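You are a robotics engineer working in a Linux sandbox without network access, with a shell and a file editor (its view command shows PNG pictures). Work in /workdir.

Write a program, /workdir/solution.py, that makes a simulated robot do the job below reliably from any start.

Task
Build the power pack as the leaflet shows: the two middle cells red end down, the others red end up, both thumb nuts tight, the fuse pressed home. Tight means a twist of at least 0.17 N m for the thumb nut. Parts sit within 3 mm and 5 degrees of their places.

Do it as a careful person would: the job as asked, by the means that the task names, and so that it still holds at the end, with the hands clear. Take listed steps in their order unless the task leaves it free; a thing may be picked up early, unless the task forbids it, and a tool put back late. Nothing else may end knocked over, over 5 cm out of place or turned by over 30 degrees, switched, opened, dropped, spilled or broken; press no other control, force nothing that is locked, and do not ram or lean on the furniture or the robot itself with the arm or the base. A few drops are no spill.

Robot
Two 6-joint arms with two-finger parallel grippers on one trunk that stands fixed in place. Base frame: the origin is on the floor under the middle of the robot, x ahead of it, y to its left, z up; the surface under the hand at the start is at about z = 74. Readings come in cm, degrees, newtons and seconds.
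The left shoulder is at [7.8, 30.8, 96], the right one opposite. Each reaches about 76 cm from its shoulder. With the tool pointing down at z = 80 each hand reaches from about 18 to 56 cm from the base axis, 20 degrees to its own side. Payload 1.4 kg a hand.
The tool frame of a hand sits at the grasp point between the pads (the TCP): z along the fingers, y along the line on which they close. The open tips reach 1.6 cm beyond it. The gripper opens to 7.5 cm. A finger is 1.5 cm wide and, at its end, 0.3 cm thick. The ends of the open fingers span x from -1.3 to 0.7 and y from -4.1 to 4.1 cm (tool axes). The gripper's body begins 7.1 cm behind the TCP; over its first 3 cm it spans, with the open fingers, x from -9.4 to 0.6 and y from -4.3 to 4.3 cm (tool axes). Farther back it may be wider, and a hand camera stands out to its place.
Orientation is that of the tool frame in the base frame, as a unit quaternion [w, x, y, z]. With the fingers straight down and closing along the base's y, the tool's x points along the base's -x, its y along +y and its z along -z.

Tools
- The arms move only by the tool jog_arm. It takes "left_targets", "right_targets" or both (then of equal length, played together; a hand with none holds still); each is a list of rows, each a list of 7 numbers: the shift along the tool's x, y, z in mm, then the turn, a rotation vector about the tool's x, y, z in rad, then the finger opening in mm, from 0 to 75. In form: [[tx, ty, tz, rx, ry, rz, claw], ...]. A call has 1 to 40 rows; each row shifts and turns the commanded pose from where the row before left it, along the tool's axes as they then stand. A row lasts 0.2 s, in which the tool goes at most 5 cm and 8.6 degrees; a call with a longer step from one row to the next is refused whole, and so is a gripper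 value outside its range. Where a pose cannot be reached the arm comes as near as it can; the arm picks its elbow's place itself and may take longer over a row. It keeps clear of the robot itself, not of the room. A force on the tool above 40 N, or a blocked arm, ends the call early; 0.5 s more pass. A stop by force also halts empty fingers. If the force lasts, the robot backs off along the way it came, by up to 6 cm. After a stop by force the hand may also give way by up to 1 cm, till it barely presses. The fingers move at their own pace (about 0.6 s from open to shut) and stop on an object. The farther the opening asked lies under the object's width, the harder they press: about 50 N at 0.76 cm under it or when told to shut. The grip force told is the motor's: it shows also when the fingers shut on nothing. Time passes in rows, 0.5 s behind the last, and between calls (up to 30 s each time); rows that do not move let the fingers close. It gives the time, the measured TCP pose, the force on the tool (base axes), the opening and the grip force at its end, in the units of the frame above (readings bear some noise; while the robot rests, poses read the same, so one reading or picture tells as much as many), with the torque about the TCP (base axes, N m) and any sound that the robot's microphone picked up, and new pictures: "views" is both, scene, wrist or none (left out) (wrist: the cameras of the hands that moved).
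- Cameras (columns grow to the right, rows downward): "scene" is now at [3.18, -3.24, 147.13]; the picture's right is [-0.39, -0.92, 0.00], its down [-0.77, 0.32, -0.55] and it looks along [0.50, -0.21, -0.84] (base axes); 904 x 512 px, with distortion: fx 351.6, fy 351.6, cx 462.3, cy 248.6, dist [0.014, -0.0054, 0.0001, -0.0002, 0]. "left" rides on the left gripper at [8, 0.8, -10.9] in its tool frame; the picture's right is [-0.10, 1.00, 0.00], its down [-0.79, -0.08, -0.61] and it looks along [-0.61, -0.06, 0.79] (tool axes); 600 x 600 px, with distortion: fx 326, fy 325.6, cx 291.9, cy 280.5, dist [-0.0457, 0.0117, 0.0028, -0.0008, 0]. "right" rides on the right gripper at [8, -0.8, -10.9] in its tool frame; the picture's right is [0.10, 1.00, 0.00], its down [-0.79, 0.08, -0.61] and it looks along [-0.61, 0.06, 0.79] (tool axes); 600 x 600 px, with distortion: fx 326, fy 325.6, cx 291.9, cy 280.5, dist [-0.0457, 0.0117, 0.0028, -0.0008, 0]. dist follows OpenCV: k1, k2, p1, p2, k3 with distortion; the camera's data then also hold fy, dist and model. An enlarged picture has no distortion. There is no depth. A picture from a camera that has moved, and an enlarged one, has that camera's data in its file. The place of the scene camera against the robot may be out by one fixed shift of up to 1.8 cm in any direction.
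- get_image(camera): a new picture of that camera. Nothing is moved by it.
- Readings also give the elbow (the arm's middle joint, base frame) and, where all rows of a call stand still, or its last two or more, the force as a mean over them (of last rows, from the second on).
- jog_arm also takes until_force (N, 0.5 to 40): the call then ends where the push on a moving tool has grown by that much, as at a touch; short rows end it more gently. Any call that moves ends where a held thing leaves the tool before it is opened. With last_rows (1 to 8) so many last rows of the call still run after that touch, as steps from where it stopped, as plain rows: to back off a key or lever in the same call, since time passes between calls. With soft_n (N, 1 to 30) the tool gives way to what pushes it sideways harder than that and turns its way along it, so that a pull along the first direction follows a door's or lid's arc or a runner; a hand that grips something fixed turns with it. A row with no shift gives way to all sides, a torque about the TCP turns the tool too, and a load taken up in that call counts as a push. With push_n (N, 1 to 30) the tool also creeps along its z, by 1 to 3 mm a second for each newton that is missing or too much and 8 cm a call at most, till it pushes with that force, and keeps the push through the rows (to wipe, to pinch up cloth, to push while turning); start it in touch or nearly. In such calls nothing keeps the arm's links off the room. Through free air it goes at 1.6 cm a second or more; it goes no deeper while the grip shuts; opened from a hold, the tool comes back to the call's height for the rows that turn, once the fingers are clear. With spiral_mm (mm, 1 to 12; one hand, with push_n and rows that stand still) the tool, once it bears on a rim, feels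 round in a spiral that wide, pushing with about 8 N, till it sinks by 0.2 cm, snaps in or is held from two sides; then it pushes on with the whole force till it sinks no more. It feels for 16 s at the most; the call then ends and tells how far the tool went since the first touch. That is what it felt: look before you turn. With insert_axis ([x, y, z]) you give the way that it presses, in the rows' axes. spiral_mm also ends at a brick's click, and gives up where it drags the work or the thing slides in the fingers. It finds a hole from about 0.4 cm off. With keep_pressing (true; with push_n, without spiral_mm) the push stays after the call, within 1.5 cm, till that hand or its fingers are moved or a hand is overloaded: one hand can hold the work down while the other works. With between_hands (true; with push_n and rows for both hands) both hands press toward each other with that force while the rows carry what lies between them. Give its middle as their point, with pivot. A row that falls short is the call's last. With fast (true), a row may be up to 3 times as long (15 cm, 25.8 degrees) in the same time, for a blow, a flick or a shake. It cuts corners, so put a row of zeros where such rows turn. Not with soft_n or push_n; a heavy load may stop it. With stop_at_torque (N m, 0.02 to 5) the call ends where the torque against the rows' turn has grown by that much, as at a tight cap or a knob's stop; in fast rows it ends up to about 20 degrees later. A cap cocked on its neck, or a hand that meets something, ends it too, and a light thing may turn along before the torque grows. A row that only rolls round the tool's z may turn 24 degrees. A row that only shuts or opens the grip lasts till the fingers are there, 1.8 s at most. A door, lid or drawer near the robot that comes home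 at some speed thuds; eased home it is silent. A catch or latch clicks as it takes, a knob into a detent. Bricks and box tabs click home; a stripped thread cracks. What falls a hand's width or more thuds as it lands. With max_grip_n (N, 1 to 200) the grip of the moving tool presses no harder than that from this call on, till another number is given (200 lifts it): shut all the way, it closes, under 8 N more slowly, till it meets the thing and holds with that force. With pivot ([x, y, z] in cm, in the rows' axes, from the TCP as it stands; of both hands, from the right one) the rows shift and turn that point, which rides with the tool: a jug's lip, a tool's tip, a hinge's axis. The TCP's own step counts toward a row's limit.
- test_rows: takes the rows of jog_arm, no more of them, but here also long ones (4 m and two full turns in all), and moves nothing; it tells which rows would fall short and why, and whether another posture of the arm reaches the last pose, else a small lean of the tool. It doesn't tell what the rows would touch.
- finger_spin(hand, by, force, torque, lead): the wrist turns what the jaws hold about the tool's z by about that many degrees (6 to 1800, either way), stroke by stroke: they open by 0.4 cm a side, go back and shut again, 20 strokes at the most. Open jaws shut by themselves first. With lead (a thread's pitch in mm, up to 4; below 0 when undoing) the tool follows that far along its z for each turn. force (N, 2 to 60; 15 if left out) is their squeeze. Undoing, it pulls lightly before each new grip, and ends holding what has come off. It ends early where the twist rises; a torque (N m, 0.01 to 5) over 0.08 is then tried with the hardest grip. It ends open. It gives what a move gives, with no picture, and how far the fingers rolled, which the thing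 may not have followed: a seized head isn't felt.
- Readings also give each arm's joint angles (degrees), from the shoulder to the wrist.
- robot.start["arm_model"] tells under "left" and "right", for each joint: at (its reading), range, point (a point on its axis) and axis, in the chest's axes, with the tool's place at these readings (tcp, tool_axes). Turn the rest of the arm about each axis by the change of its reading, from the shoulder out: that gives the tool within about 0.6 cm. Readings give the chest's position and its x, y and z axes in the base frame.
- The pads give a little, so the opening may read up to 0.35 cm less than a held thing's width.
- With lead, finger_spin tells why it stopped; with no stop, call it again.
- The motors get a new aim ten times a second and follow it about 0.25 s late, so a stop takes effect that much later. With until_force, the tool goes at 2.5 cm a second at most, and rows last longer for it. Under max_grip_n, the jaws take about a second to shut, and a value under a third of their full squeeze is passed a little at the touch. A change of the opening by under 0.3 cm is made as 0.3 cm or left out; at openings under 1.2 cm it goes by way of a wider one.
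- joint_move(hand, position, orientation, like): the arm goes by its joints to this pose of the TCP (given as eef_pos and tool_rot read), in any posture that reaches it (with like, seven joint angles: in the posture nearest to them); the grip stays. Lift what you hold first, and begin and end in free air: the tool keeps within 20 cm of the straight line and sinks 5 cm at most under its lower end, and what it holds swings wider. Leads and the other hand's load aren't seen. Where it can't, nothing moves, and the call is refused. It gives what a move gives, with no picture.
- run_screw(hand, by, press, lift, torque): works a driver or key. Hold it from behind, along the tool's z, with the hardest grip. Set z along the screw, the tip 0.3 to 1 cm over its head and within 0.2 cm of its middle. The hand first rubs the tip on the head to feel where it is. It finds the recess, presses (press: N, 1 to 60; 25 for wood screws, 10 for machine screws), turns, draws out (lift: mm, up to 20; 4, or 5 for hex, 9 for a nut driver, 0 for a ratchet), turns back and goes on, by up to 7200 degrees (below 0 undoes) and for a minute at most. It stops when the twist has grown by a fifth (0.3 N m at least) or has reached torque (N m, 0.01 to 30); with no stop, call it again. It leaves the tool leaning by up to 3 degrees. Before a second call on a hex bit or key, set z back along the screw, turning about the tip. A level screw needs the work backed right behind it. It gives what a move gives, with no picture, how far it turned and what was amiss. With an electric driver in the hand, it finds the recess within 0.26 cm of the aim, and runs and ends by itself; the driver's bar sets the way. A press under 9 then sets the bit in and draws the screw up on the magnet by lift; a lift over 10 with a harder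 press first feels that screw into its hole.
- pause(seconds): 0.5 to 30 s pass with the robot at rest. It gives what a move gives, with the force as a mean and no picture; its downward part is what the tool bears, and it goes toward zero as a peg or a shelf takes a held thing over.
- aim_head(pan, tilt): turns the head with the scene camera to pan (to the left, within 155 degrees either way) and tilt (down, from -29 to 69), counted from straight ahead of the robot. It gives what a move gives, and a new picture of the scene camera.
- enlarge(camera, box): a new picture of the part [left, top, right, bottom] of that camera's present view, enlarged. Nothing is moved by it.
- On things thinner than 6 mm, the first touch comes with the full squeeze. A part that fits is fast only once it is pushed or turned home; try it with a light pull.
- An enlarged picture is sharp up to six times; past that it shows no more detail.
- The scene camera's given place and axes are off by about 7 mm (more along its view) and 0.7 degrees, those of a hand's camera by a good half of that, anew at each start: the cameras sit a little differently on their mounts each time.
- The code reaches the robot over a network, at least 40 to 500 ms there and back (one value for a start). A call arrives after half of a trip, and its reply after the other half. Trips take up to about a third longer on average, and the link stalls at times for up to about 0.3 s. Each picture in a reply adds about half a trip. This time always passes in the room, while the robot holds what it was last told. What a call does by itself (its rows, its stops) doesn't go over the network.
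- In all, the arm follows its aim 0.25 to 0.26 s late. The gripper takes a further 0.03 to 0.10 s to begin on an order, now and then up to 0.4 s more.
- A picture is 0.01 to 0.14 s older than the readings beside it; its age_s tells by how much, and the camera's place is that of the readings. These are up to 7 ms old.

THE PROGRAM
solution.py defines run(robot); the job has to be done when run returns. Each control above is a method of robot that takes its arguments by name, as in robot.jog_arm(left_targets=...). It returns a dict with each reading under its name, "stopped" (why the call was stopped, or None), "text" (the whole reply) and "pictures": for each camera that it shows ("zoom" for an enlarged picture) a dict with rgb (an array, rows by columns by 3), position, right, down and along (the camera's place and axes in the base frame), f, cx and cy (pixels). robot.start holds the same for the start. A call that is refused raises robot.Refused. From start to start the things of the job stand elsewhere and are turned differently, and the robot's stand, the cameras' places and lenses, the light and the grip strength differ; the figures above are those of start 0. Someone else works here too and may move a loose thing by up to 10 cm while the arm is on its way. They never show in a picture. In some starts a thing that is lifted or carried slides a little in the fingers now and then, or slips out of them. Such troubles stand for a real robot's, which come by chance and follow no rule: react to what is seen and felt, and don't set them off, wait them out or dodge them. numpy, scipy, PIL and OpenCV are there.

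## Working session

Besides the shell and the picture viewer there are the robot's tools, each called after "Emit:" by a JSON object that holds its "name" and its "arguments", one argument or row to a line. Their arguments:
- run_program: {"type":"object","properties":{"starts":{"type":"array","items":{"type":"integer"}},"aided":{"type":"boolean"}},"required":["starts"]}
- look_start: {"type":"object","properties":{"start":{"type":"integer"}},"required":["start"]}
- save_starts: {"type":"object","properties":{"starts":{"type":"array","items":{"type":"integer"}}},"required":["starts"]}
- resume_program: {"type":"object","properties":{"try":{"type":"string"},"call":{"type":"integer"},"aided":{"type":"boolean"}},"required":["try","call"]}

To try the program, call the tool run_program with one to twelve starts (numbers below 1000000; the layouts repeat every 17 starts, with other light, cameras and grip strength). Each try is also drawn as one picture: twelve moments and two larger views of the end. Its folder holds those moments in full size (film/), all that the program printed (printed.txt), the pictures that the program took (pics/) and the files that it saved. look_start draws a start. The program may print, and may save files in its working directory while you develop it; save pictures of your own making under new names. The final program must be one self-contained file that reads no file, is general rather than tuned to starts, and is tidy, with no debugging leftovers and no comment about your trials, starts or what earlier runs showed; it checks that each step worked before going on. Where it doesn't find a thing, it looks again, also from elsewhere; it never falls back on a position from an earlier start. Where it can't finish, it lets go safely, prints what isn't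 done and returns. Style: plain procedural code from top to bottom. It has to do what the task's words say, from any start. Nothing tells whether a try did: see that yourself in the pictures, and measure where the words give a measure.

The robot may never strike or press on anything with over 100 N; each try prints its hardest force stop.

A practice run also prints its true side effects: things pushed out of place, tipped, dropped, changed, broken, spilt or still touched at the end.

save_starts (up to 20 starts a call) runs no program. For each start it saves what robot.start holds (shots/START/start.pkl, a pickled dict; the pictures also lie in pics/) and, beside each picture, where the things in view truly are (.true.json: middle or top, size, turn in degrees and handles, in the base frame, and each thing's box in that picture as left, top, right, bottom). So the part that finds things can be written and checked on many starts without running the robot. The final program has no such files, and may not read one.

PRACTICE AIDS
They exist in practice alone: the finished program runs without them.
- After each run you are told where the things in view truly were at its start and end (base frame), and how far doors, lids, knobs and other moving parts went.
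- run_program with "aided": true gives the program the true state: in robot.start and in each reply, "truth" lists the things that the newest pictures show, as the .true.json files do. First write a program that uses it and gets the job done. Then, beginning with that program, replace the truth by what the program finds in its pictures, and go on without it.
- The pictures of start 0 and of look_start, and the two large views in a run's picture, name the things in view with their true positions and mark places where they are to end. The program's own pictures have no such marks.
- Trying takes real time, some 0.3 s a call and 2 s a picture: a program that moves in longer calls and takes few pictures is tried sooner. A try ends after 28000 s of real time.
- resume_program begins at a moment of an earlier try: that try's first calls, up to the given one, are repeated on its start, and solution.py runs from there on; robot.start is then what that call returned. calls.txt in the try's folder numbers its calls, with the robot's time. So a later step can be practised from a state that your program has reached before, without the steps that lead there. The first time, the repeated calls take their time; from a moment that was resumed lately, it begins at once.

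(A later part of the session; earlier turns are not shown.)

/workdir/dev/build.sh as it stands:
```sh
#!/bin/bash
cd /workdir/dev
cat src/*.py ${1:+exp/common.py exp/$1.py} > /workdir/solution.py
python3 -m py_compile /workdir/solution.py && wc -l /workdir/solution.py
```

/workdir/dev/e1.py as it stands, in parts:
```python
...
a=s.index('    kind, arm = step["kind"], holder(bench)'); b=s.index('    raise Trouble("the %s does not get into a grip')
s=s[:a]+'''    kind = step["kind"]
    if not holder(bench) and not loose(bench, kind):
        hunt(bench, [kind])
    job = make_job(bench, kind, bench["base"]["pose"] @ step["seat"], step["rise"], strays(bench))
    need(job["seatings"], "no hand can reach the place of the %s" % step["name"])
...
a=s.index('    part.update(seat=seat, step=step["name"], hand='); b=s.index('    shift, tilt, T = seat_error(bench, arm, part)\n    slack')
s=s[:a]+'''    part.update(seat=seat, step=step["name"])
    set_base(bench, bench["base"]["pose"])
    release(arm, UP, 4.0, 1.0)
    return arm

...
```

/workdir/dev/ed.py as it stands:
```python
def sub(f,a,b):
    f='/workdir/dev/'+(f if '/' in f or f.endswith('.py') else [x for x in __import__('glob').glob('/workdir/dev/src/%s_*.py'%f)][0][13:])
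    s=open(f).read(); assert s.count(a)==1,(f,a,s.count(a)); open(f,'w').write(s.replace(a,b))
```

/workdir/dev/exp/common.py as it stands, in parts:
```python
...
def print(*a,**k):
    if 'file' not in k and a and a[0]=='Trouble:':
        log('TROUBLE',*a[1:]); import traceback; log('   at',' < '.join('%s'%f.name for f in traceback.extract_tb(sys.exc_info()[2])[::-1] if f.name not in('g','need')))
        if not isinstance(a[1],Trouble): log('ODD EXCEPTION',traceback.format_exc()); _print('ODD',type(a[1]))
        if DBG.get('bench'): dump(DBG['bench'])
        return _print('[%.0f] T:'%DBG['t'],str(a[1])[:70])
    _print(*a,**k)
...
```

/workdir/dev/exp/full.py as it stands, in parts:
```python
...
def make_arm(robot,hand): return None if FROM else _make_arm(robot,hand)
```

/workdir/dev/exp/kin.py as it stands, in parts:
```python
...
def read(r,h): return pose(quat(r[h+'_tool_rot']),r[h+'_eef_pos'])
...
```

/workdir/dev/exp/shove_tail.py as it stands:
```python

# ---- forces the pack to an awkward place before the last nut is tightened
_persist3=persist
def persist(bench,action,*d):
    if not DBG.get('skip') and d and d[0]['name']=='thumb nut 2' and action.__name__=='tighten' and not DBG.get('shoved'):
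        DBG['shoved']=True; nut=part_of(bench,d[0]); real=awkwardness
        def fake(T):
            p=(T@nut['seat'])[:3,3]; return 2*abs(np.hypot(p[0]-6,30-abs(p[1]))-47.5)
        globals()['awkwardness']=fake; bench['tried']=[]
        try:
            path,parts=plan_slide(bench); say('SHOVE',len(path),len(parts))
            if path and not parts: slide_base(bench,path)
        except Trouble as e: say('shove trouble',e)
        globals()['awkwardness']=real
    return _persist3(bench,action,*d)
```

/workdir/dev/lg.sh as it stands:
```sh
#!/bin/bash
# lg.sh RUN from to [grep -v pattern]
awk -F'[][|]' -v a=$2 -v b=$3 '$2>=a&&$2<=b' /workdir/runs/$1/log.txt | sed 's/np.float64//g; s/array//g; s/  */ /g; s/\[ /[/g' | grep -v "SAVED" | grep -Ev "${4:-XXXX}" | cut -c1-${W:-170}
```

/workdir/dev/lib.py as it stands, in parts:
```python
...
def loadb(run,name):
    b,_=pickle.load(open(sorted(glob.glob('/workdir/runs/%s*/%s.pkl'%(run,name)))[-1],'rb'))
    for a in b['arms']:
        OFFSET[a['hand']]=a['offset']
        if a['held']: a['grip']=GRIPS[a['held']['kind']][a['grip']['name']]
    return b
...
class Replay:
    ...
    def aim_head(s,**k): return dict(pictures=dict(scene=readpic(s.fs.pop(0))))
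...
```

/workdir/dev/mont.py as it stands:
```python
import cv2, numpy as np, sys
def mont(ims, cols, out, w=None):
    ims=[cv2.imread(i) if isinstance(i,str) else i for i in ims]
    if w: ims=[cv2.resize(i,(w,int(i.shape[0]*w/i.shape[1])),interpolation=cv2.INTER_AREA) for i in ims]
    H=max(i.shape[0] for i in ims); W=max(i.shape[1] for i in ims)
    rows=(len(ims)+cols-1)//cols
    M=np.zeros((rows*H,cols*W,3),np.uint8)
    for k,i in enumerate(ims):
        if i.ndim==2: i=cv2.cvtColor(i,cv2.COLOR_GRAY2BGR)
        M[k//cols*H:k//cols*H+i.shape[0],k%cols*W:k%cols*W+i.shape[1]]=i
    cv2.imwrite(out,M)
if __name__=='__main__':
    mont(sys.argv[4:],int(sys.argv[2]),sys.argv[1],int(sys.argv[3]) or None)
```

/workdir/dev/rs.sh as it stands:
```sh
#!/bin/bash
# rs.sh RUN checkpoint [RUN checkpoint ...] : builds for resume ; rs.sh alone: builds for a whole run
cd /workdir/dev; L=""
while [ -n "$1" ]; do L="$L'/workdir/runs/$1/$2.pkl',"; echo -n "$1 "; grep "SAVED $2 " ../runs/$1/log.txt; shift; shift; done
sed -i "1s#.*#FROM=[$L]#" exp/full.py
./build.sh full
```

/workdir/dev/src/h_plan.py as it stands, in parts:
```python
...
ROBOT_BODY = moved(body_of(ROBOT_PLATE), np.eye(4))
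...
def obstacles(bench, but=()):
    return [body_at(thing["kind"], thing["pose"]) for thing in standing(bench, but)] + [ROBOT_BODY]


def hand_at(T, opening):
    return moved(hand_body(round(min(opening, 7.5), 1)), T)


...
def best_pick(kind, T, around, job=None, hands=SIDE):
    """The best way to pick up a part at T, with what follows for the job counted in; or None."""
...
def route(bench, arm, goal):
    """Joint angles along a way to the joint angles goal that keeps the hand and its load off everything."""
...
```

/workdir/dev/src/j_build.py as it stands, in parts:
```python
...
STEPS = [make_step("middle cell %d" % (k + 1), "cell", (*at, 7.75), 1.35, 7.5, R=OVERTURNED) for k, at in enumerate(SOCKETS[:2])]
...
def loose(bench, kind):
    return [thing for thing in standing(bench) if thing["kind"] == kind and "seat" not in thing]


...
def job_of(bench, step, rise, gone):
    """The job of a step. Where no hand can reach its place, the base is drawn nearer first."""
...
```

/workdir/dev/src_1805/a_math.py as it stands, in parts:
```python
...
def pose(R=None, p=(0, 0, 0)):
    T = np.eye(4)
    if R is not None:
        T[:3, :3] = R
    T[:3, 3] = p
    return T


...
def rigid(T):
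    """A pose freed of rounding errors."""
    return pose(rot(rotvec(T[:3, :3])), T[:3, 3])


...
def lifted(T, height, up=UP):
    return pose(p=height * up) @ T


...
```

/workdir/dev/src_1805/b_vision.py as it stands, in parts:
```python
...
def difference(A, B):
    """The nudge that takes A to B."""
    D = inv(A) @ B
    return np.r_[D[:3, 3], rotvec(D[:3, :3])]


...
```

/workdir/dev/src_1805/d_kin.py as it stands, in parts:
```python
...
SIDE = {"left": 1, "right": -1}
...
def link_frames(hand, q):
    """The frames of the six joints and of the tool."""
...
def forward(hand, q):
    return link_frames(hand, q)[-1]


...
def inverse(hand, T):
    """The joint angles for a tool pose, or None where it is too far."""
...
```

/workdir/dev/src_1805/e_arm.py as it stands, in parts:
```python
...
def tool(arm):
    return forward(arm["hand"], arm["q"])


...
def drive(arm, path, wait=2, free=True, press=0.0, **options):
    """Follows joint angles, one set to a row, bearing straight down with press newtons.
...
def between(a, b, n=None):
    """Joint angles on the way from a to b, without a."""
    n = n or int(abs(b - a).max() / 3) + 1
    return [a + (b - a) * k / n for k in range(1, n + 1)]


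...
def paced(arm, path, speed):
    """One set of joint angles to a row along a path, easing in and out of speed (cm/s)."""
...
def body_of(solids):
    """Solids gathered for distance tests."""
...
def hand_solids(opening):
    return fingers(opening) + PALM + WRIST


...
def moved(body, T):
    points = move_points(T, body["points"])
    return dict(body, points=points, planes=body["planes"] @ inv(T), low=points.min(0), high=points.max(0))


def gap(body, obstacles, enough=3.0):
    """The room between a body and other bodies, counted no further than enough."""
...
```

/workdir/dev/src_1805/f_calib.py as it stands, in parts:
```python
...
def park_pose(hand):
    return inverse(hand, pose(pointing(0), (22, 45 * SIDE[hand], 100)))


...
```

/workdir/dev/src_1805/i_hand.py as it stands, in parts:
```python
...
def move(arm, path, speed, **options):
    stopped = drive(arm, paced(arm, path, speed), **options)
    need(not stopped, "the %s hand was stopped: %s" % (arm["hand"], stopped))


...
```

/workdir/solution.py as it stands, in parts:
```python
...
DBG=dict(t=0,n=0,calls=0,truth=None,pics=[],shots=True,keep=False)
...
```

Emit:
{"name": "run_program", "arguments": {
  "starts": [3999,4004,4009,4010,4011,4012]
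}}

```text
start 3999: the program ran to its end; ended at 1342 s after 584 calls; force stops 0; side effects: none; picture: runs/061_start3999/film.png
truly, at the start (base frame, cm): pack base middle [54.2, -0.5, 78.9], turned 159.0 degrees; cell middle [59.2, 24.6, 77.2], turned 85.0 degrees; cell middle [55.2, 14.8, 77.6], turned -90.0 degrees; cell middle [55.2, 10.2, 77.6], turned -90.0 degrees; cell middle [49.8, 19.4, 77.6], turned -90.0 degrees; cell middle [49.8, 14.8, 77.6], turned -90.0 degrees; cell middle [34.2, -8.1, 77.2], turned -114.0 degrees; spacer frame middle [38.2, 17.4, 74.4], turned -108.0 degrees; wide contact cap middle [52.3, -39.9, 74.6], turned 2.0 degrees; narrow contact cap middle [34.3, -15.1, 74.6], turned -119.0 degrees; protection board middle [55.0, -17.2, 76.2], turned 160.0 degrees; thumb nut middle [38.6, 5.9, 74.7], turned -76.0 degrees; thumb nut middle [41.4, -5.9, 74.7], turned -128.0 degrees; fuse middle [41.1, -30.6, 74.4], turned -139.0 degrees; blue plug middle [38.1, 41.5, 74.6], turned -90.0 degrees; white plug middle [37.9, 37.0, 74.6], turned -90.0 degrees
truly, at the end (base frame, cm): pack base middle [39.1, -7.8, 78.9], turned 78.0 degrees; cell middle [36.9, -10.1, 78.5], turned -15.0 degrees; cell middle [40.3, -10.8, 78.5], turned 171.0 degrees; cell middle [40.8, -8.1, 78.5], turned -48.0 degrees; cell middle [38.1, -4.8, 78.5], turned -108.0 degrees; cell middle [37.5, -7.5, 78.5], turned -39.0 degrees; spacer frame middle [39.1, -7.8, 80.6], turned -103.0 degrees; wide contact cap middle [38.9, -9.1, 81.7], turned 78.0 degrees; narrow contact cap middle [39.8, -5.2, 81.7], turned -103.0 degrees; protection board middle [39.2, -7.8, 82.4], turned 77.0 degrees; thumb nut middle [37.9, -13.3, 83.3],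 turned -157.0 degrees; thumb nut middle [40.3, -2.4, 83.3], turned 133.0 degrees; fuse middle [39.2, -7.8, 84.4], turned 76.0 degrees; blue plug middle [38.1, 41.5, 74.6], turned -90.0 degrees; white plug middle [37.9, 37.0, 74.6], turned -90.0 degrees; purple plug middle [38.1, 32.5, 74.5], turned -90.0 degrees
[600] T: the narrow cap is not where it was
The pack is built.

start 4004: the program ran to its end; ended at 1368 s after 523 calls; force stops 0; side effects: none; picture: runs/061_start4004/film.png
truly, at the start (base frame, cm): pack base middle [36.7, -3.4, 78.9], turned -87.0 degrees; cell middle [38.5, 26.1, 77.2], turned 122.0 degrees; cell middle [44.0, 13.4, 77.6], turned -102.0 degrees; cell middle [43.1, 8.9, 77.6], turned -102.0 degrees; cell middle [39.7, 19.0, 77.6], turned -102.0 degrees; cell middle [38.7, 14.5, 77.6], turned -102.0 degrees; cell middle [25.5, -0.2, 77.2], turned 32.0 degrees; spacer frame middle [23.7, 17.6, 74.4], turned -92.0 degrees; wide contact cap middle [47.0, -7.0, 74.6], turned 167.0 degrees; narrow contact cap middle [29.0, -15.9, 74.6], turned 83.0 degrees; protection board middle [35.0, -40.3, 75.4], turned -60.0 degrees; thumb nut middle [20.6, 3.2, 74.7], turned -110.0 degrees; thumb nut middle [30.3, -27.0, 74.7], turned 180.0 degrees; fuse middle [47.7, -25.0, 74.4], turned -97.0 degrees; board rest middle [37.2, -22.2, 75.0], turned -90.0 degrees; cell holder middle [41.4, 13.9, 74.8], turned -102.0 degrees
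truly, at the end (base frame, cm): pack base middle [36.5, -3.8, 78.9], turned -90.0 degrees; cell middle [38.3, -3.9, 78.5], turned 169.0 degrees; cell middle [34.9, -6.5, 78.5], turned -178.0 degrees; cell middle [38.2, -6.5, 78.5], turned -169.0 degrees; cell middle [34.8, -1.1, 78.5], turned 158.0 degrees; cell middle [34.8, -3.8, 78.5], turned 152.0 degrees; cell middle [38.2, -1.2, 78.5], turned 172.0 degrees; spacer frame middle [36.5, -3.8, 80.6], turned -90.0 degrees; wide contact cap middle [36.5, -2.5, 81.7], turned -90.0 degrees; narrow contact cap middle [36.5, -6.5, 81.7], turned 90.0 degrees; protection board middle [36.5, -3.9, 82.4], turned -90.0 degrees; thumb nut middle [36.6, -9.4, 83.3], turned -123.0 degrees; thumb nut middle [36.5, 1.8, 83.3], turned -107.0 degrees; fuse middle [36.6, -3.9, 84.3], turned 90.0 degrees; blue plug middle [23.1, 41.5, 74.6], turned -90.0 degrees; white plug middle [22.9, 37.0, 74.6], turned -90.0 degrees
[405] T: the right hand was stopped: stopped in row 23 (right hand): the arm wa
The pack is built.

start 4009: the program ran to its end; ended at 1425 s after 576 calls; force stops 0; side effects: none; picture: runs/061_start4009/film.png
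truly, at the start (base frame, cm): pack base middle [34.4, -0.1, 78.9], turned -90.0 degrees; cell middle [47.2, 15.1, 77.2], turned -154.0 degrees; cell middle [43.3, 15.0, 77.2], turned -141.0 degrees; cell middle [46.4, 4.1, 77.2], turned 58.0 degrees; cell middle [34.7, 21.7, 77.6], turned -90.0 degrees; cell middle [34.7, 17.1, 77.6], turned -90.0 degrees; cell middle [34.7, 12.5, 77.6], turned -90.0 degrees; spacer frame middle [22.6, 15.0, 74.4], turned -74.0 degrees; wide contact cap middle [37.4, -33.6, 74.6], turned 98.0 degrees; narrow contact cap middle [45.1, -4.2, 74.6], turned -157.0 degrees; protection board middle [34.6, -20.3, 76.2], turned -31.0 degrees; thumb nut middle [21.2, -2.6, 74.7], turned -70.0 degrees; thumb nut middle [23.1, -7.1, 74.7], turned -83.0 degrees; fuse middle [22.2, -30.8, 74.4], turned -86.0 degrees; board rest middle [32.8, -19.5, 75.0], turned -101.0 degrees; cell holder middle [37.4, 17.1, 74.8], turned -90.0 degrees
truly, at the end (base frame, cm): pack base middle [34.7, 0.1, 78.9], turned -94.0 degrees; cell middle [33.2, 3.0, 78.5], turned 127.0 degrees; cell middle [36.6, 2.8, 78.5], turned 112.0 degrees; cell middle [32.9, -2.4, 78.5], turned 23.0 degrees; cell middle [33.0, 0.3, 78.5], turned -50.0 degrees; cell middle [36.3, -2.6, 78.5], turned 139.0 degrees; cell middle [36.4, 0.0, 78.5], turned -64.0 degrees; spacer frame middle [34.7, 0.1, 80.6], turned -94.0 degrees; wide contact cap middle [34.8, 1.5, 81.7], turned -94.0 degrees; narrow contact cap middle [34.6, -2.6, 81.7], turned -94.0 degrees; protection board middle [34.8, 0.2, 82.4], turned -94.0 degrees; thumb nut middle [34.4, -5.4, 83.3], turned -155.0 degrees; thumb nut middle [35.1, 5.7, 83.3], turned 27.0 degrees; fuse middle [34.8, 0.2, 84.3], turned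 86.0 degrees; blue plug middle [23.1, 41.5, 74.6], turned -90.0 degrees; white plug middle [22.9, 37.0, 74.6], turned -90.0 degrees
[954] T: the nut is not where it was
[1003] T: the right hand was stopped: it fell short
The pack is built.

start 4010: the program ran to its end; ended at 1396 s after 598 calls; force stops 0; side effects: none; picture: runs/061_start4010/film.png
truly, at the start (base frame, cm): pack base middle [59.4, -2.3, 78.9], turned 86.0 degrees; cell middle [64.8, 12.5, 77.2], turned -142.0 degrees; cell middle [56.5, 16.4, 77.6], turned -109.0 degrees; cell middle [55.1, 12.0, 77.6], turned -109.0 degrees; cell middle [52.9, 22.5, 77.6], turned -109.0 degrees; cell middle [51.4, 18.1, 77.6], turned -109.0 degrees; cell middle [37.8, -7.4, 77.2], turned -51.0 degrees; spacer frame middle [41.4, 16.1, 74.4], turned -88.0 degrees; wide contact cap middle [37.5, -16.1, 74.6], turned -53.0 degrees; narrow contact cap middle [37.6, -23.7, 74.6], turned 103.0 degrees; protection board middle [50.4, -39.8, 75.4], turned -39.0 degrees; thumb nut middle [49.6, 2.5, 74.7], turned -15.0 degrees; thumb nut middle [44.9, 4.0, 74.7], turned -62.0 degrees; fuse middle [53.4, -14.6, 74.6], turned 14.0 degrees; blue plug middle [38.1, 41.5, 74.6], turned -90.0 degrees; white plug middle [37.9, 37.0, 74.6], turned -90.0 degrees
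truly, at the end (base frame, cm): pack base middle [39.0, 5.2, 78.9], turned 63.0 degrees; cell middle [39.3, 2.1, 78.5], turned 13.0 degrees; cell middle [38.7, 8.4, 78.5], turned 39.0 degrees; cell middle [36.3, 3.6, 78.5], turned -93.0 degrees; cell middle [37.5, 6.0, 78.5], turned -168.0 degrees; spacer frame middle [39.0, 5.2, 80.6], turned -117.0 degrees; wide contact cap middle [38.4, 4.0, 81.7], turned 63.0 degrees; narrow contact cap middle [40.2, 7.6, 81.7], turned 63.0 degrees; protection board middle [39.0, 5.2, 82.4], turned 62.0 degrees; thumb nut middle [36.4, 0.3, 83.3], turned 128.0 degrees; thumb nut middle [41.5, 10.2, 83.3], turned 167.0 degrees; fuse middle [39.0, 5.2, 84.3], turned 63.0 degrees; blue plug middle [38.1, 41.5, 74.6], turned -90.0 degrees; white plug middle [37.9, 37.0, 74.6], turned -90.0 degrees; purple plug middle [38.1, 32.5, 74.5], turned -90.0 degrees; pink plug middle [38.2, 28.0, 74.5], turned -90.0 degrees
The pack is built.

start 4011: the program ran to its end; ended at 1268 s after 522 calls; force stops 0; side effects: none; picture: runs/061_start4011/film.png
truly, at the start (base frame, cm): pack base middle [51.8, -2.5, 78.9], turned -134.0 degrees; cell middle [55.4, 15.1, 77.2], turned -79.0 degrees; cell middle [49.0, 17.8, 77.6], turned -92.0 degrees; cell middle [48.9, 13.2, 77.6], turned -92.0 degrees; cell middle [43.7, 22.6, 77.6], turned -92.0 degrees; cell middle [43.6, 18.0, 77.6], turned -92.0 degrees; cell middle [31.2, -0.1, 77.2], turned 94.0 degrees; spacer frame middle [30.9, 10.5, 74.4], turned -93.0 degrees; wide contact cap middle [48.8, -38.0, 74.6], turned 151.0 degrees; narrow contact cap middle [33.1, -37.5, 74.6], turned 166.0 degrees; protection board middle [55.8, -21.9, 75.4], turned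 -85.0 degrees; thumb nut middle [40.0, -23.3, 74.7], turned -134.0 degrees; thumb nut middle [38.4, 5.2, 74.7], turned -71.0 degrees; fuse middle [30.7, -29.3, 74.4], turned 133.0 degrees; blue plug middle [33.1, 41.5, 74.6], turned -90.0 degrees; white plug middle [32.9, 37.0, 74.6], turned -90.0 degrees
truly, at the end (base frame, cm): pack base middle [38.0, -6.6, 78.9], turned -159.0 degrees; cell middle [41.1, -7.2, 78.5], turned -92.0 degrees; cell middle [34.8, -6.0, 78.5], turned -62.0 degrees; cell middle [36.1, -9.1, 78.5], turned -135.0 degrees; cell middle [37.4, -5.0, 78.5], turned 63.0 degrees; cell middle [39.9, -4.0, 78.5], turned 92.0 degrees; cell middle [38.6, -8.2, 78.5], turned -152.0 degrees; spacer frame middle [38.0, -6.6, 80.6], turned -159.0 degrees; wide contact cap middle [39.3, -6.1, 81.7], turned -158.0 degrees; narrow contact cap middle [35.5, -7.5, 81.7], turned -158.0 degrees; protection board middle [38.0, -6.6, 82.4], turned -158.0 degrees; thumb nut middle [32.8, -8.6, 83.3], turned 64.0 degrees; thumb nut middle [43.2, -4.5, 83.3], turned -147.0 degrees; fuse middle [38.0, -6.6, 84.3], turned -159.0 degrees; blue plug middle [33.1, 41.5, 74.6], turned -90.0 degrees; white plug middle [32.9, 37.0, 74.6], turned -90.0 degrees
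The pack is built.

start 4012: the program ran to its end; ended at 1381 s after 589 calls; force stops 0; side effects: none; picture: runs/061_start4012/film.png
truly, at the start (base frame, cm): pack base middle [49.3, -1.8, 78.9], turned -88.0 degrees; cell middle [55.1, 30.1, 77.2], turned -114.0 degrees; cell middle [55.4, 16.2, 77.6], turned -85.0 degrees; cell middle [61.6, -5.3, 77.2], turned -59.0 degrees; cell middle [49.6, 20.3, 77.6], turned -85.0 degrees; cell middle [50.0, 15.7, 77.6], turned -85.0 degrees; cell middle [35.2, 14.9, 77.2], turned -122.0 degrees; spacer frame middle [42.1, 16.6, 74.4], turned -90.0 degrees; wide contact cap middle [35.0, -27.5, 74.6], turned -86.0 degrees; protection board middle [43.4, -33.5, 75.4], turned -89.0 degrees; thumb nut middle [39.4, -1.3, 74.7], turned -172.0 degrees; thumb nut middle [38.4, -16.9, 74.7], turned 147.0 degrees; fuse middle [53.7, -41.5, 74.4], turned -51.0 degrees; blue plug middle [38.1, 41.5, 74.6], turned -90.0 degrees; white plug middle [37.9, 37.0, 74.6], turned -90.0 degrees; purple plug middle [38.2, 32.5, 74.5], turned -90.0 degrees
truly, at the end (base frame, cm): pack base middle [38.2, -5.2, 78.9], turned -107.0 degrees; cell middle [40.6, -3.1, 78.5], turned 132.0 degrees; cell middle [39.0, -8.3, 78.5], turned 141.0 degrees; cell middle [35.8, -7.3, 78.5], turned -19.0 degrees; cell middle [37.4, -2.1, 78.5], turned 107.0 degrees; cell middle [36.5, -4.7, 78.5], turned 103.0 degrees; cell middle [39.8, -5.7, 78.5], turned -13.0 degrees; spacer frame middle [38.2, -5.2, 80.6], turned -107.0 degrees; wide contact cap middle [38.5, -3.9, 81.7], turned -107.0 degrees; narrow contact cap middle [37.4, -7.8, 81.7], turned -107.0 degrees; protection board middle [38.1, -5.2, 82.4],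 turned -107.0 degrees; thumb nut middle [39.8, 0.2, 83.3], turned 172.0 degrees; thumb nut middle [36.6, -10.6, 83.3], turned -104.0 degrees; fuse middle [38.1, -5.3, 84.3], turned 73.0 degrees; blue plug middle [38.1, 41.5, 74.6], turned -90.0 degrees; white plug middle [37.9, 37.0, 74.6], turned -90.0 degrees
The pack is built.
```

```bash
cd /workdir/dev; sed -i "s/action.__name__=='tighten'/action is tighten/" exp/shove_tail.py; ./rs.sh 061_start4010 s14 061_start4011 s14 061_start4009 s14; (cat exp/full.py exp/shove_tail.py) > exp/shove.py; echo "_p2=persist
def persist(bench,*a): return bench['done']<15 and _p2(bench,*a)" >> exp/shove.py; ./build.sh shove; n=$(grep -m1 "STOP" ../runs/061_start4004/log.txt | cut -d'|' -f1 | tr -d '['); W=220 ./lg.sh 061_start4004 $((n-8)) $((n+14)); echo; n=$(grep -m1 "fell short" ../runs/061_start4009/log.txt | cut -d'|' -f1 | tr -d '['); W=260 ./lg.sh 061_start4009 $((n-6)) $((n+12))
```

```text
061_start4010 [467|1061] SAVED s14 call 467
061_start4011 [402|940] SAVED s14 call 402
061_start4009 [449|1062] SAVED s14 call 449
2744 /workdir/solution.py
2761 /workdir/solution.py
[150|382] hold cell score [0.84, 0.89] change [-0. 0. -0. 0. -0. 0.] vs grip [0. -0.02 -0.15 -0.07 -1.43 0.03] w 1.7
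[150|382] pack score [0.65] change [0.08 -0.05 -0. 0.04 -0.09 0.17]
[151|385] ENTER outer cell 4 [0. 0.] True [0.05 0.06 0.86 -0.03 0.03 0.16] [3.7, -6.3, 0.7]
[152|388] SINK True [0.12 0.02 0.19 -0.09 -0.22 0.15] [0.0, -0.3, 0.0]
[155|392] pack score [0.7, 0.7] change [-0.05 -0. 0.04 -0.06 0.06 -0.19]
[155|392] SEAT cell [-0.08 -0.01 -0.22] tilt 2.4 [0.7, 0.7, 0.95]
[155|392] == seat_part spacer frame
[155|392] > pick_up frame right
[157|404] STOP jog_arm stopped in row 23 (right hand): the arm was blocked (arm near the robot's body); the commanded pose is now the measured one
[157|404] TEXT stops so far: 1
[158|405] TROUBLE the right hand was stopped: stopped in row 23 (right hand): the arm was blocked (arm near the robot's body); the commanded pose is now the measured one
[158|405] at move < fly < travel < pick_up < take < fetch < place_part < seat_part < persist
[158|405] > clear_hands
[159|406] TEXT stops so far: 1
[160|409] TEXT stops so far: 1
[161|410] TEXT stops so far: 1
[161|410] > renew_aim right
[163|417] TEXT stops so far: 1
[163|417] > renew_aim left
[164|418] > survey
[169|419] locate board True [0.95] moved [0.02 -0.02 -0.03] turn [0.01 -0.07 -0. ] at [34.38 -40.56 74.38]
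[169|419] locate rest True [0.93] moved [0.03 -0.01 -0.06] turn [0.1 0.01 -0. ] at [36.87 -22.71 73.9 ]
[169|419] locate wide cap True [0.98] moved [0.03 -0. -0.03] turn [-0.11 0.16 0. ] at [46.72 -7.33 73.96]
[169|419] locate narrow cap True [0.95] moved [0.02 -0.01 -0.05] turn [-0.11 0.1 0.03] at [28.67 -16.19 73.94]
[169|419] locate holder True [1.0] moved [-0.08 -0. 0.05] turn [0.01 0.06 0.12] at [41.07 13.61 74.1 ]
[169|419] locate frame True [1.0] moved [0. -0. 0.02] turn [0.05 0.02 -0. ] at [23.49 17.4 74.03]
[169|419] locate fuse True [0.83] moved [0.08 -0.03 -0.09] turn [1.07 0.21 -0.34] at [49.02 -25.71 74.36]
[169|419] locate nut True [0.97] moved [0.01 -0. -0.01] turn [-0.21 -0.17 0.83] at [29.84 -27.33 73.99]
[169|419] locate nut True [0.85, 0.83] moved [0.03 0.01 -0.1 ] turn [0.18 -0.26 -0.33] at [20.39 2.98 73.89]
[169|419] found [] missing []
[169|419] > pick_up frame left
[170|428] TEXT stops so far: 1
[171|428] locate frame True [1.0] moved [-0.24 -0.01 -0.03] turn [0.19 -0.01 -0.24] at [23.25 17.39 73.99]

[411|988] SEEK nut near [23. -12.1 73.9] score 0.96 [23. -12.1 74.7] up [-0.01 0.01 1. ] cpu 1 TRUE []
[413|994] SEEK nut near [23. -12.1 74.7] score 0.98 [22.7 -12. 74.9] up [0. 0.01 1. ] cpu 2 TRUE []
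[413|994] SIZE nut [23. -12.1 74.7] to [22.69 -11.79 74.67] up [0. 0.01 1. ] TRUE []
[413|994] > pick_up nut right
[414|1001] TEXT right hand out of reach, approached as far as the arm can: row 17 (row 17: the arm would meet the robot's body; short by 0.7 cm and 2.0 degrees)
[415|1003] TROUBLE the right hand was stopped: it fell short
[415|1003] at move < fly < travel < pick_up < take < fetch < place_part < seat_part < persist
[415|1003] > clear_hands
[418|1008] > renew_aim right
[420|1013] > renew_aim left
[421|1014] > survey
[426|1015] locate rest True [0.94] moved [0.53 0.01 0.03] turn [0.38 -0.14 0.05] at [32.19 -20.91 73.98]
[426|1015] locate holder True [1.0] moved [-0.07 0.02 0.07] turn [0.09 0.12 -0.07] at [38.29 15.54 74.1 ]
[426|1015] locate fuse True [0.94] moved [0.01 -0.02 -0.03] turn [-0.48 -0.23 -0.08] at [22.74 -31.77 74.41]
[426|1015] locate nut True [0.85] moved [0.57 -0.41 0.02] turn [-12.41 -2.17 -2.29] at [23.26 -12.21 73.99]
[426|1015] found [] missing []
[426|1015] > pick_up nut right
[427|1023] > renew_aim right
```

```bash
cd /workdir/dev; cat > t_blk.py <<'E'
exec(open('lib.py').read())
import re
for run,name in (('061_start4004','t158'),('061_start4009','t415')):
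    b=loadb(run,name); a=b['arms'][0]; T=tool(a)
    print(run,'q',a['q'].round(),'off',a['offset'],'\n',T.round(2))
    for k,F in enumerate(link_frames('right',a['q'])): print('  ',k,F[:3,3].round(1),end='')
    print()
    for i,s in enumerate(hand_solids(7.3)):
        bd=moved(body_of([s]),T); print('  solid',i,'gap %.1f'%gap(bd,[ROBOT_BODY],9),bd['low'].round(1),bd['high'].round(1))
E
python3 t_blk.py; grep -l "robot's body" ../runs/0[45]*/log.txt ../runs/06*/log.txt | while read f; do echo $f; grep -h "robot's body" $f | grep -v TROUBLE | cut -c1-200; done; cat exp/probe.py | head -30
```

```text
061_start4004 q [ 65.  62.  49.  61.  -4. -17.] off [-0.84  0.07  0.82  0.61  0.32  0.29] 
 [[-0.12 -0.99  0.   26.83]
 [-0.98  0.12  0.15 14.92]
 [-0.15  0.02 -0.99 80.78]
 [ 0.    0.    0.    1.  ]]
   0 [  6. -30.  96.]   1 [  6.8 -28.2  96. ]   2 [ 16.5  -7.  108.4]   3 [ 26.9  15.7 105.2]   4 [27.3 16.7 97.9]   5 [27.3 16.7 97.9]   6 [26.8 14.9 80.8]
  solid 0 gap 9.0 [30.4 13.6 79.2] [31.5 16.9 82.3]
  solid 1 gap 9.0 [30.4 12.9 81.8] [33.1 19.  85.7]
  solid 2 gap 9.0 [30.4 12.5 84.7] [33.6 22.  89.1]
  solid 3 gap 4.7 [22.4 14.6 79.3] [23.5 17.9 82.4]
  solid 4 gap 3.2 [21.1 14.1 81.9] [23.8 20.1 85.8]
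  solid 5 gap 3.9 [21.  13.6 84.9] [24.2 23.1 89.2]
  solid 6 gap 4.1 [21.5 11.6 86.6] [33.2 24.2 92.4]
  solid 7 gap 5.5 [22.9  2.8 88.3] [28.7  7.6 93.1]
  solid 8 gap 6.7 [24.3  4.8 89.4] [28.4 14.5 94.8]
  solid 9 gap 5.3 [22.9 12.3 90.7] [31.8 22.1 98.9]
  solid 10 gap 7.6 [21.2  8.9 94.4] [ 33.5  23.1 110. ]
061_start4009 q [ 54.  13. 130.  30.   0. -34.] off [-3.69  0.46  0.8   2.78 -1.26 -1.55] 
 [[ -0.02  -1.     0.07  23.57]
 [ -1.     0.03   0.09 -10.08]
 [ -0.09  -0.07  -0.99  81.36]
 [  0.     0.     0.     1.  ]]
   0 [  6. -30.  96.]   1 [  7.2 -28.4  96. ]   2 [ 10.6 -23.6 121.7]   3 [ 22.   -7.8 105.6]   4 [22.5 -7.1 98.3]   5 [22.5 -7.1 98.3]   6 [ 23.6 -10.1  81.4]
  solid 0 gap 9.0 [ 27.1 -11.   80.1] [27.9 -7.6 83.1]
  solid 1 gap 9.0 [ 26.9 -11.3  82.8] [29.1 -5.3 86.4]
  solid 2 gap 9.0 [ 26.7 -11.6  85.7] [29.1 -2.1 89.6]
  solid 3 gap 2.1 [ 19.1 -10.7  79.6] [20.  -7.4 82.5]
  solid 4 gap 0.5 [ 17.5 -11.   82.2] [19.9 -5.  85.7]
  solid 5 gap 0.4 [ 17.3 -11.3  85.1] [19.8 -1.8 88.9]
  solid 6 gap 0.9 [ 17.7 -12.3  87.1] [28.5 -0.7 92.7]
  solid 7 gap 3.0 [ 19.7 -21.3  89.5] [ 25.5 -17.1  94.3]
  solid 8 gap 4.2 [ 20.9 -19.3  90.5] [24.4 -9.9 95.4]
  solid 9 gap 4.1 [ 18.4 -11.3  91.1] [27.  -2.5 99.3]
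  solid 10 gap 7.7 [ 16.1 -13.8  94.9] [ 28.3  -1.3 110.4]
../runs/061_start4004/log.txt
[157|404] STOP jog_arm stopped in row 23 (right hand): the arm was blocked (arm near the robot's body); the commanded pose is now the measured one
../runs/061_start4009/log.txt
[414|1001] TEXT right hand out of reach, approached as far as the arm can: row 17 (row 17: the arm would meet the robot's body; short by 0.7 cm and 2.0 degrees)
def run(robot):
    hand='right'; A=read_pose(robot.start,hand); out=[]; t0=time.time()
    def row(A,B):
        d=difference(A,B); return [*(10*d[:3]).tolist(),*d[3:].tolist(),50.]
    cases=list(itertools.product((-14,-30,2),(75.5,79.5,85),(0,25,-20),range(-150,181,30)))
    for y,z,lean,yaw in cases:
        R=pointing(yaw,lean); xs=[x for x in np.arange(34,11,-1.) if room(hand,pose(R,(x,y,z)))>1]
        if len(xs)<3 or xs[-1]>27: continue
        qs=between(inverse(hand,A),inverse(hand,pose(R,(xs[0],y,z+6))),12)
        Ts=[A]+[forward(hand,q) for q in qs]+[pose(R,(x,y,z)) for x in xs]
        try: r=robot.test_rows(right_targets=[row(a,b) for a,b in zip(Ts,Ts[1:])])
        except robot.Refused as e: r=dict(text='REFUSED '+str(e))
        out.append(dict(y=y,z=z,lean=lean,yaw=yaw,xs=xs,text=r['text']))
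    pickle.dump(out,open('probe.pkl','wb')); print(len(out)); print([o['text'][:400] for o in out[:3]])
```

Emit:
{"name": "resume_program", "arguments": {
  "try": "061_start4010",
  "call": 467
}}

```text
start 4010: the program ran to its end; ended at 1336 s after 104 calls; force stops 0; side effects: none; picture: runs/062_start4010/film.png
truly, at the start (base frame, cm): pack base middle [59.4, -2.3, 78.9], turned 86.0 degrees; cell middle [64.8, 12.5, 77.2], turned -142.0 degrees; cell middle [56.5, 16.4, 77.6], turned -109.0 degrees; cell middle [55.1, 12.0, 77.6], turned -109.0 degrees; cell middle [52.9, 22.5, 77.6], turned -109.0 degrees; cell middle [51.4, 18.1, 77.6], turned -109.0 degrees; cell middle [37.8, -7.4, 77.2], turned -51.0 degrees; spacer frame middle [41.4, 16.1, 74.4], turned -88.0 degrees; wide contact cap middle [37.5, -16.1, 74.6], turned -53.0 degrees; narrow contact cap middle [37.6, -23.7, 74.6], turned 103.0 degrees; protection board middle [50.4, -39.8, 75.4], turned -39.0 degrees; thumb nut middle [49.6, 2.5, 74.7], turned -15.0 degrees; thumb nut middle [44.9, 4.0, 74.7], turned -62.0 degrees; fuse middle [53.4, -14.6, 74.6], turned 14.0 degrees; blue plug middle [38.1, 41.5, 74.6], turned -90.0 degrees; white plug middle [37.9, 37.0, 74.6], turned -90.0 degrees
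truly, at the end (base frame, cm): pack base middle [38.7, 6.6, 78.9], turned 83.0 degrees; cell middle [40.1, 3.7, 78.5], turned 32.0 degrees; cell middle [37.4, 9.4, 78.5], turned 59.0 degrees; cell middle [36.7, 4.1, 78.5], turned -73.0 degrees; cell middle [37.0, 6.7, 78.5], turned -148.0 degrees; spacer frame middle [38.7, 6.5, 80.6], turned -97.0 degrees; wide contact cap middle [38.5, 5.2, 81.7], turned 83.0 degrees; narrow contact cap middle [39.1, 9.2, 81.7], turned 83.0 degrees; protection board middle [38.7, 6.5, 82.4], turned 82.0 degrees; thumb nut middle [38.0, 1.0, 83.3], turned 150.0 degrees; thumb nut middle [39.4, 12.1, 83.3], turned -173.0 degrees; fuse middle [53.4, -14.6, 74.6], turned 14.0 degrees; blue plug middle [38.1, 41.5, 74.6], turned -90.0 degrees; white plug middle [37.9, 37.0, 74.6], turned -90.0 degrees; purple plug middle [38.1, 32.5, 74.5], turned -90.0 degrees; pink plug middle [38.2, 28.0, 74.5], turned -90.0 degrees
[0] SHOVE 7 0
Not done: fit the fuse
```

```bash
cd /workdir/dev; W=200 ./lg.sh 062_start4010 467 500 "swing|renew"; grep "nut left" ../runs/062_start4010/log.txt | tail -2 | cut -c1-200
cat > exp/probe2.py <<'E'
def run(robot):
    arms=[make_arm(robot,h) for h in ('right','left')]
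    for a in arms: move(a,between(a['q'],park_pose(a['hand'])),20)
    a=arms[0]; a['claw']=7.3
    R=np.array([[-.12,-.99,0],[-.98,.12,.15],[-.15,.02,-.99]]); R=rigid(pose(R))[:3,:3]
    move(a,between(a['q'],inverse('right',pose(R,(30,-10,92)))),20)
    def row(A,B):
        d=difference(A,B); return [*(10*d[:3]).tolist(),*d[3:].tolist(),73.]
    for y in (4,10,14,17.4,21):
        xs=np.arange(30,17,-1.); Ts=[tool(a),pose(R,(30,y,92))]+[pose(R,(x,y,79)) for x in xs]
        r=robot.test_rows(right_targets=[row(p,q) for p,q in zip(Ts,Ts[1:])]); print(y,[int(inverse('right',T)[0]) if inverse('right',T) is not None else None for T in Ts[2::4]],r['text'][:420].replace('\n',' '))
    move(a,between(a['q'],inverse('right',pose(R,(28,8,86)))),10)
    for p in [(28,12,86),(27,15,84),(26,16,83),(25,16.5,82),(24.3,17,81.5),(23.5,17.4,81)]:
        q=inverse('right',pose(R,p)); s=drive(a,paced(a,between(a['q'],q),4),free=False)
        print(p,q.round(),'lag',(q-a['q']).round(1),a['reply']['right_force'],s)
        if s or abs(q-a['q']).max()>2: break
    robot.aim_head(pan=0,tilt=69)
E
./build.sh probe2
```

```text
[467|0] PLAN (([37.3, 5.5]), (72.0), (11.1)) (([45.5, 3. ]), (72.0), (1.2)) [] 0.1s
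[467|0] SHOVE 7 0
[467|0] > slide_base
[469|1065] pack score [0.84] change [0.18 -0.01 0.02 0.08 -0.27 0.23]
[472|1071] grasp left base lean 0 miss [-0.03 0.21 -0.13 -0.19 -0.04 -0.04] w 5.87 q [-43. 40. 91. 49. 0. 65.]
[476|1079] pack score [0.86] change [-0.15 -0.18 -0.1 -0. 0.29 -0.13]
[476|1079] == g thumb nut 2
[476|1079] > tighten thumb nut 2
[476|1079] PLAN (([44.3, 3.2]), (72.0), (13.0)) (([38. , 4.5]), (84.0), (0.8)) [] 0.8s
[476|1079] > slide_base
[479|1084] pack score [0.85] change [0.07 0.08 -0.04 0.08 0.09 0.03]
[481|1089] grasp left base lean 10 miss [-0.07 0.08 0.06 0.23 -0.19 0.1 ] w 5.87 q [-36. 50. 71. 56. 10. 71.]
[485|1096] pack score [0.82] change [0.07 -0.06 -0.04 0.3 0.37 -0.12]
[485|1096] PLAN (([39.7, 4.5]), (84.0), (2.5)) (([38. , 7.5]), (84.0), (0.0)) [] 0.1s
[485|1096] > slide_base
[487|1099] pack score [0.79] change [-0.13 0.1 -0.07 0.1 -0.07 -0.4 ]
[489|1104] grasp left base lean 0 miss [-0.06 0.06 0.09 0.11 -0.03 0.24] w 5.87 q [-42. 47. 79. 55. 0. 54.]
[493|1110] pack score [0.85] change [0.03 -0.07 -0.1 0.34 0.29 -0.29]
[493|1110] PLAN (([38.1, 7.1]), (82.0), (0.0)) [] [] 0.1s
[495|1118] pack score [0.8] change [0.22 -0.08 -0.03 0.2 -0.32 0.16]
[495|1118] nut left 0.634 [38.25 7.35] 82.3 []
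[548|1285]   nut left 0.168 [37.94  7.09] 83.1 []
[564|1322]   nut left 0.108 [38.    7.17] 83.1 [0.13, 0.2, 0.19, 0.23, 0.27, 0.33]
2730 /workdir/solution.py
```

Emit:
{"name": "run_program", "arguments": {
  "starts": [4004],
  "aided": true
}}

```text
start 4004: the program ran to its end; ended at 35 s after 16 calls; force stops 0; side effects: none; picture: runs/063_start4004/film.png
truly, at the start (base frame, cm): pack base middle [36.7, -3.4, 78.9], turned -87.0 degrees; cell middle [38.5, 26.1, 77.2], turned 122.0 degrees; cell middle [44.0, 13.4, 77.6], turned -102.0 degrees; cell middle [43.1, 8.9, 77.6], turned -102.0 degrees; cell middle [39.7, 19.0, 77.6], turned -102.0 degrees; cell middle [38.7, 14.5, 77.6], turned -102.0 degrees; cell middle [25.5, -0.2, 77.2], turned 32.0 degrees; spacer frame middle [23.7, 17.6, 74.4], turned -92.0 degrees; wide contact cap middle [47.0, -7.0, 74.6], turned 167.0 degrees; narrow contact cap middle [29.0, -15.9, 74.6], turned 83.0 degrees; protection board middle [35.0, -40.3, 75.4], turned -60.0 degrees; thumb nut middle [20.6, 3.2, 74.7], turned -110.0 degrees; thumb nut middle [30.3, -27.0, 74.7], turned 180.0 degrees; fuse middle [47.7, -25.0, 74.4], turned -97.0 degrees; board rest middle [37.2, -22.2, 75.0], turned -90.0 degrees; cell holder middle [41.4, 13.9, 74.8], turned -102.0 degrees
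truly, at the end (base frame, cm): pack base middle [36.7, -3.4, 78.9], turned -87.0 degrees; cell middle [38.5, 26.1, 77.2], turned 122.0 degrees; cell middle [44.0, 13.4, 77.6], turned -102.0 degrees; cell middle [43.1, 8.9, 77.6], turned -102.0 degrees; cell middle [39.7, 19.0, 77.6], turned -102.0 degrees; cell middle [38.7, 14.5, 77.6], turned -102.0 degrees; cell middle [25.5, -0.2, 77.2], turned 32.0 degrees; spacer frame middle [23.7, 17.6, 74.4], turned -92.0 degrees; wide contact cap middle [47.0, -7.0, 74.6], turned 167.0 degrees; narrow contact cap middle [29.0, -15.9, 74.6], turned 83.0 degrees; protection board middle [35.0, -40.3, 75.4], turned -60.0 degrees; thumb nut middle [20.6, 3.2, 74.7], turned -110.0 degrees; thumb nut middle [30.3, -27.0, 74.7], turned 180.0 degrees; fuse middle [47.7, -25.0, 74.4], turned -97.0 degrees; pink plug middle [23.2, 28.0, 74.5], turned -90.0 degrees; purple plug middle [23.2, 32.5, 74.5], turned -90.0 degrees
4 [55, 60, 65, 70] right hand would fall short: row 10, 11, 12, 13, 14 (row 10: the arm would meet the robot's body; short by 0.7 cm and 0.0 degrees; no clear posture reaches the last pose from here)
10 [59, 63, 68, 73] right hand would fall short: row 10, 11, 12, 13, 14 (row 10: the arm would meet the robot's body; short by 0.8 cm and 0.0 degrees; no clear posture reaches the last pose from here)
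14 [61, 65, 70, 74] right hand would fall short: row 1, 10, 11, 12, 13, 14 (row 1: joint 4 at its end (1 is at the shoulder); short by 1.7 cm and 0.0 degrees; no clear posture reaches the last pose from here)
17.4 [None, 67, 71, 75] right hand would fall short: row 1, 2, 3, 10, 11, 12, 13, 14 (row 1: joint 4 at its end (1 is at the shoulder); short by 5.1 cm and 0.0 degrees; no clear posture reaches the last pose from here)
21 [None, None, None, None] right hand would fall short: row 1, 2, 3, 4, 5, 6, 7, 8, 9, 10, 11, 12, 13, 14 (row 1: joint 4 at its end (1 is at the shoulder); short by 8.7 cm and 0.0 degrees; no clear posture reaches the last pose from here)
(28, 12, 86) [ 63.  53.  54.  65.  -4. -20.] lag [ 0.1 -0.4  0.7 -0.6  0.  -0.2] [-0.3, -0.7, -0.2] None
(27, 15, 84) [ 65.  62.  42.  68.  -4. -18.] lag [ 0.  -0.8  1.5 -0.9 -0.   0. ] [1.5, 3.7, 0.6] None
(26, 16, 83) [ 67.  64.  39.  68.  -3. -16.] lag [ 0.1 -0.5  0.5 -0.1  0.1 -0.2] [3.6, 8.9, 0.4] None
(25, 16.5, 82) [ 68.  65.  41.  66.  -3. -15.] lag [ 0.1 -0.1  0.3 -0.2  0.2 -0.2] [-2.0, -5.3, -0.8] None
(24.3, 17, 81.5) [ 69.  66.  40.  66.  -3. -14.] lag [ 0.1 -0.6  0.7 -0.4  0.2  0. ] [-0.2, -1.9, -0.7] None
(23.5, 17.4, 81) [ 70.  66.  40.  65.  -3. -13.] lag [ 0.1  0.1  0.4  0.   0.3 -0.1] [-2.9, -8.5, -1.1] None
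```

```bash
cd /workdir/dev; cat > t_blk.py <<'E'
exec(open('lib.py').read())
b=loadb('061_start4004','s7'); b['tried']=[]; step=STEPS[6]
job=job_of(b,step,step['rise'],[]); part=loose(b,'frame')[0]
print([(s['hand'],s['grip']['lean'],round(s['cost'],2)) for s in job['seatings']])
for h in SIDE:
    p=best_pick('frame',part['pose'],obstacles(b,[part]),job,[h]); print(h,p['grip']['lean'],round(p['cost'],2),round(p['total'],2),p['tool'][:3,3], 'plate %.1f'%gap(hand_at(p['tool'],7.3),[ROBOT_BODY]))
a=b['arms'][0]; a['claw']=7.34; l=b['arms'][1]; print('left',l['q'].round(),'right',a['q'].round(),a['sag']); l['q']=park_pose('left')
path=paced(a,route(b,a,inverse('right',lifted(p['tool'],3.5))),24)
for k,q in enumerate(path): T=forward('right',q); print(k,q.round(),T[:3,3].round(1),'%.1f'%gap(hand_at(T,7.3),[ROBOT_BODY],9))
E
python3 t_blk.py
```

```text
[('right', 0, 0.59), ('right', 10, 0.6), ('left', 10, 0.61), ('left', 0, 0.79), ('left', 20, 0.96), ('right', 20, 0.96), ('right', -10, 1.0), ('right', 30, 1.63), ('left', 30, 1.63)]
left 10 0.74 1.35 [23.5  17.6  75.61] plate 0.5
right 10 0.61 1.22 [23.48 17.19 75.61] plate 0.6
left [-52.  50.  60.  62.   4.  19.] right [-36.  -4. 104.  80.   1. -37.] [ 0.12  0.2   0.02  0.14  0.17 -0.17]
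0 [-32.  -1. 101.  79.   0. -36.] [ 24.3 -44.5 100. ] 9.0
1 [-24.   3.  97.  78.   0. -34.] [ 28.4 -42.8  99.6] 9.0
2 [-17.   8.  93.  77.  -0. -33.] [ 32.1 -40.3  99.1] 9.0
3 [-10.  12.  90.  76.  -0. -32.] [ 35.4 -37.3  98.5] 9.0
4 [ -3.  16.  86.  74.  -1. -31.] [ 38.1 -33.7  97.7] 9.0
5 [  3.  20.  82.  73.  -1. -29.] [ 40.2 -29.9  96.9] 9.0
6 [ 10.  24.  79.  72.  -1. -28.] [ 41.8 -25.8  95.9] 9.0
7 [ 16.  28.  76.  71.  -1. -27.] [ 42.8 -21.5  95. ] 9.0
8 [ 21.  32.  73.  70.  -1. -26.] [ 43.2 -17.1  93.9] 9.0
9 [ 27.  35.  70.  69.  -2. -25.] [ 43.  -12.8  92.8] 9.0
10 [ 32.  38.  67.  68.  -2. -24.] [42.4 -8.5 91.7] 9.0
11 [ 38.  42.  64.  67.  -2. -23.] [41.2 -4.3 90.5] 9.0
12 [ 43.  45.  61.  67.  -2. -22.] [39.6 -0.3 89.2] 9.0
13 [ 48.  48.  59.  66.  -2. -21.] [37.5  3.5 87.9] 9.0
14 [ 53.  51.  56.  65.  -3. -20.] [35.   7.  86.6] 9.0
15 [ 58.  54.  54.  64.  -3. -20.] [32.2 10.3 85.2] 8.1
16 [ 62.  57.  51.  63.  -3. -19.] [29.1 13.2 83.8] 5.6
17 [ 67.  60.  49.  61.  -3. -18.] [25.8 15.8 82.2] 2.6
18 [ 70.  62.  49.  59.  -3. -17.] [23.5 17.2 80.5] 0.7
19 [ 70.  63.  51.  57.  -3. -17.] [23.5 17.2 79.1] 0.7
```

```bash
cd /workdir/dev; PYTHONPATH=. python3 - <<'E'
from ed import sub
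sub('i','''    """Goes to these joint angles by a free way. An arm that has been missing its aim takes it afresh."""
''','''    """Goes to these joint angles by a free way, slowly if it ends near the robot. An arm that has been missing its aim takes it afresh."""
    clear = gap(hand_at(forward(arm["hand"], q), arm["claw"]), [ROBOT_BODY]) > 2.5
''')
sub('i','''    move(arm, route(bench, arm, q), 24)''','''    move(arm, route(bench, arm, q), 24 if clear else 10)''')
E
for s in 3999 4011; do grep -A40 "== seat_part fuse" ../runs/061_start$s/log.txt >/dev/null; tail -12 ../runs/061_start$s/log.txt | grep "SOUND\|SEAT\|ENTER\|tamp\|TEXT" | cut -c1-170; echo; done; for s in ../runs/058_start* ../runs/061_start*; do grep "SEAT fuse" $s/log.txt | tail -1 | sed 's/.*SEAT fuse//; s/\] tilt.*//' | awk '{printf "%s ", $NF}'; grep -c "SOUND.*snap" $s/log.txt | tr '\n' ';'; done; echo; ./build.sh; (OMP_NUM_THREADS=1 python3 dry.py 9-10 > dry_a.txt 2>&1 &) ; OMP_NUM_THREADS=1 python3 dry.py 13-14 | cut -c1-150; sleep 15; cut -c1-150 dry_a.txt
```

```text
[570|1316]  ENTER fuse [0. 0.] False [0.08 0.   0.93 0.45 1.39 0.  ] [-1.6, 2.9, 0.6]
[573|1322] TEXT heard: snap
[573|1322] SOUND snap
[578|1331]  SEAT fuse [ 0.14 -0.03  0.11] tilt 0.9 [0.74, 0.99]

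[508|1241]  ENTER fuse [0. 0.] False [ 0.03 -0.04  0.92 -0.34  1.19 -0.21] [-4.1, 7.4, -0.4]
[511|1248] TEXT heard: snap
[511|1248] SOUND snap
[516|1256]  SEAT fuse [ 0.14 -0.01  0.1 ] tilt 0.6 [0.63, 0.63, 0.37, 0.35, 0.96]

0.08 1;0.08 1;0.05 1;0.08 1;0.13 1;0.07 1;0.17 1;0.13 1;0.13 1;0.05 1;0.1 1;0.17 1;0.11 1;0.14 1;0.11 1;0.09 1;0.1 1;0.09 1;
2561 /workdir/solution.py
13 The pack is built. cpu 25 (route 3) sim 993 room 19 25
14 The pack is built. cpu 16 (route 3) sim 906 room 14 20
9 The pack is built. cpu 17 (route 3) sim 907 room 17 20
```

```bash
cd /workdir/dev; rm -rf src_1805; cp -r src src_1935; ./build.sh; grep -c "DBG\|pickle\|open(" ../solution.py
```

```text
2561 /workdir/solution.py
0
```

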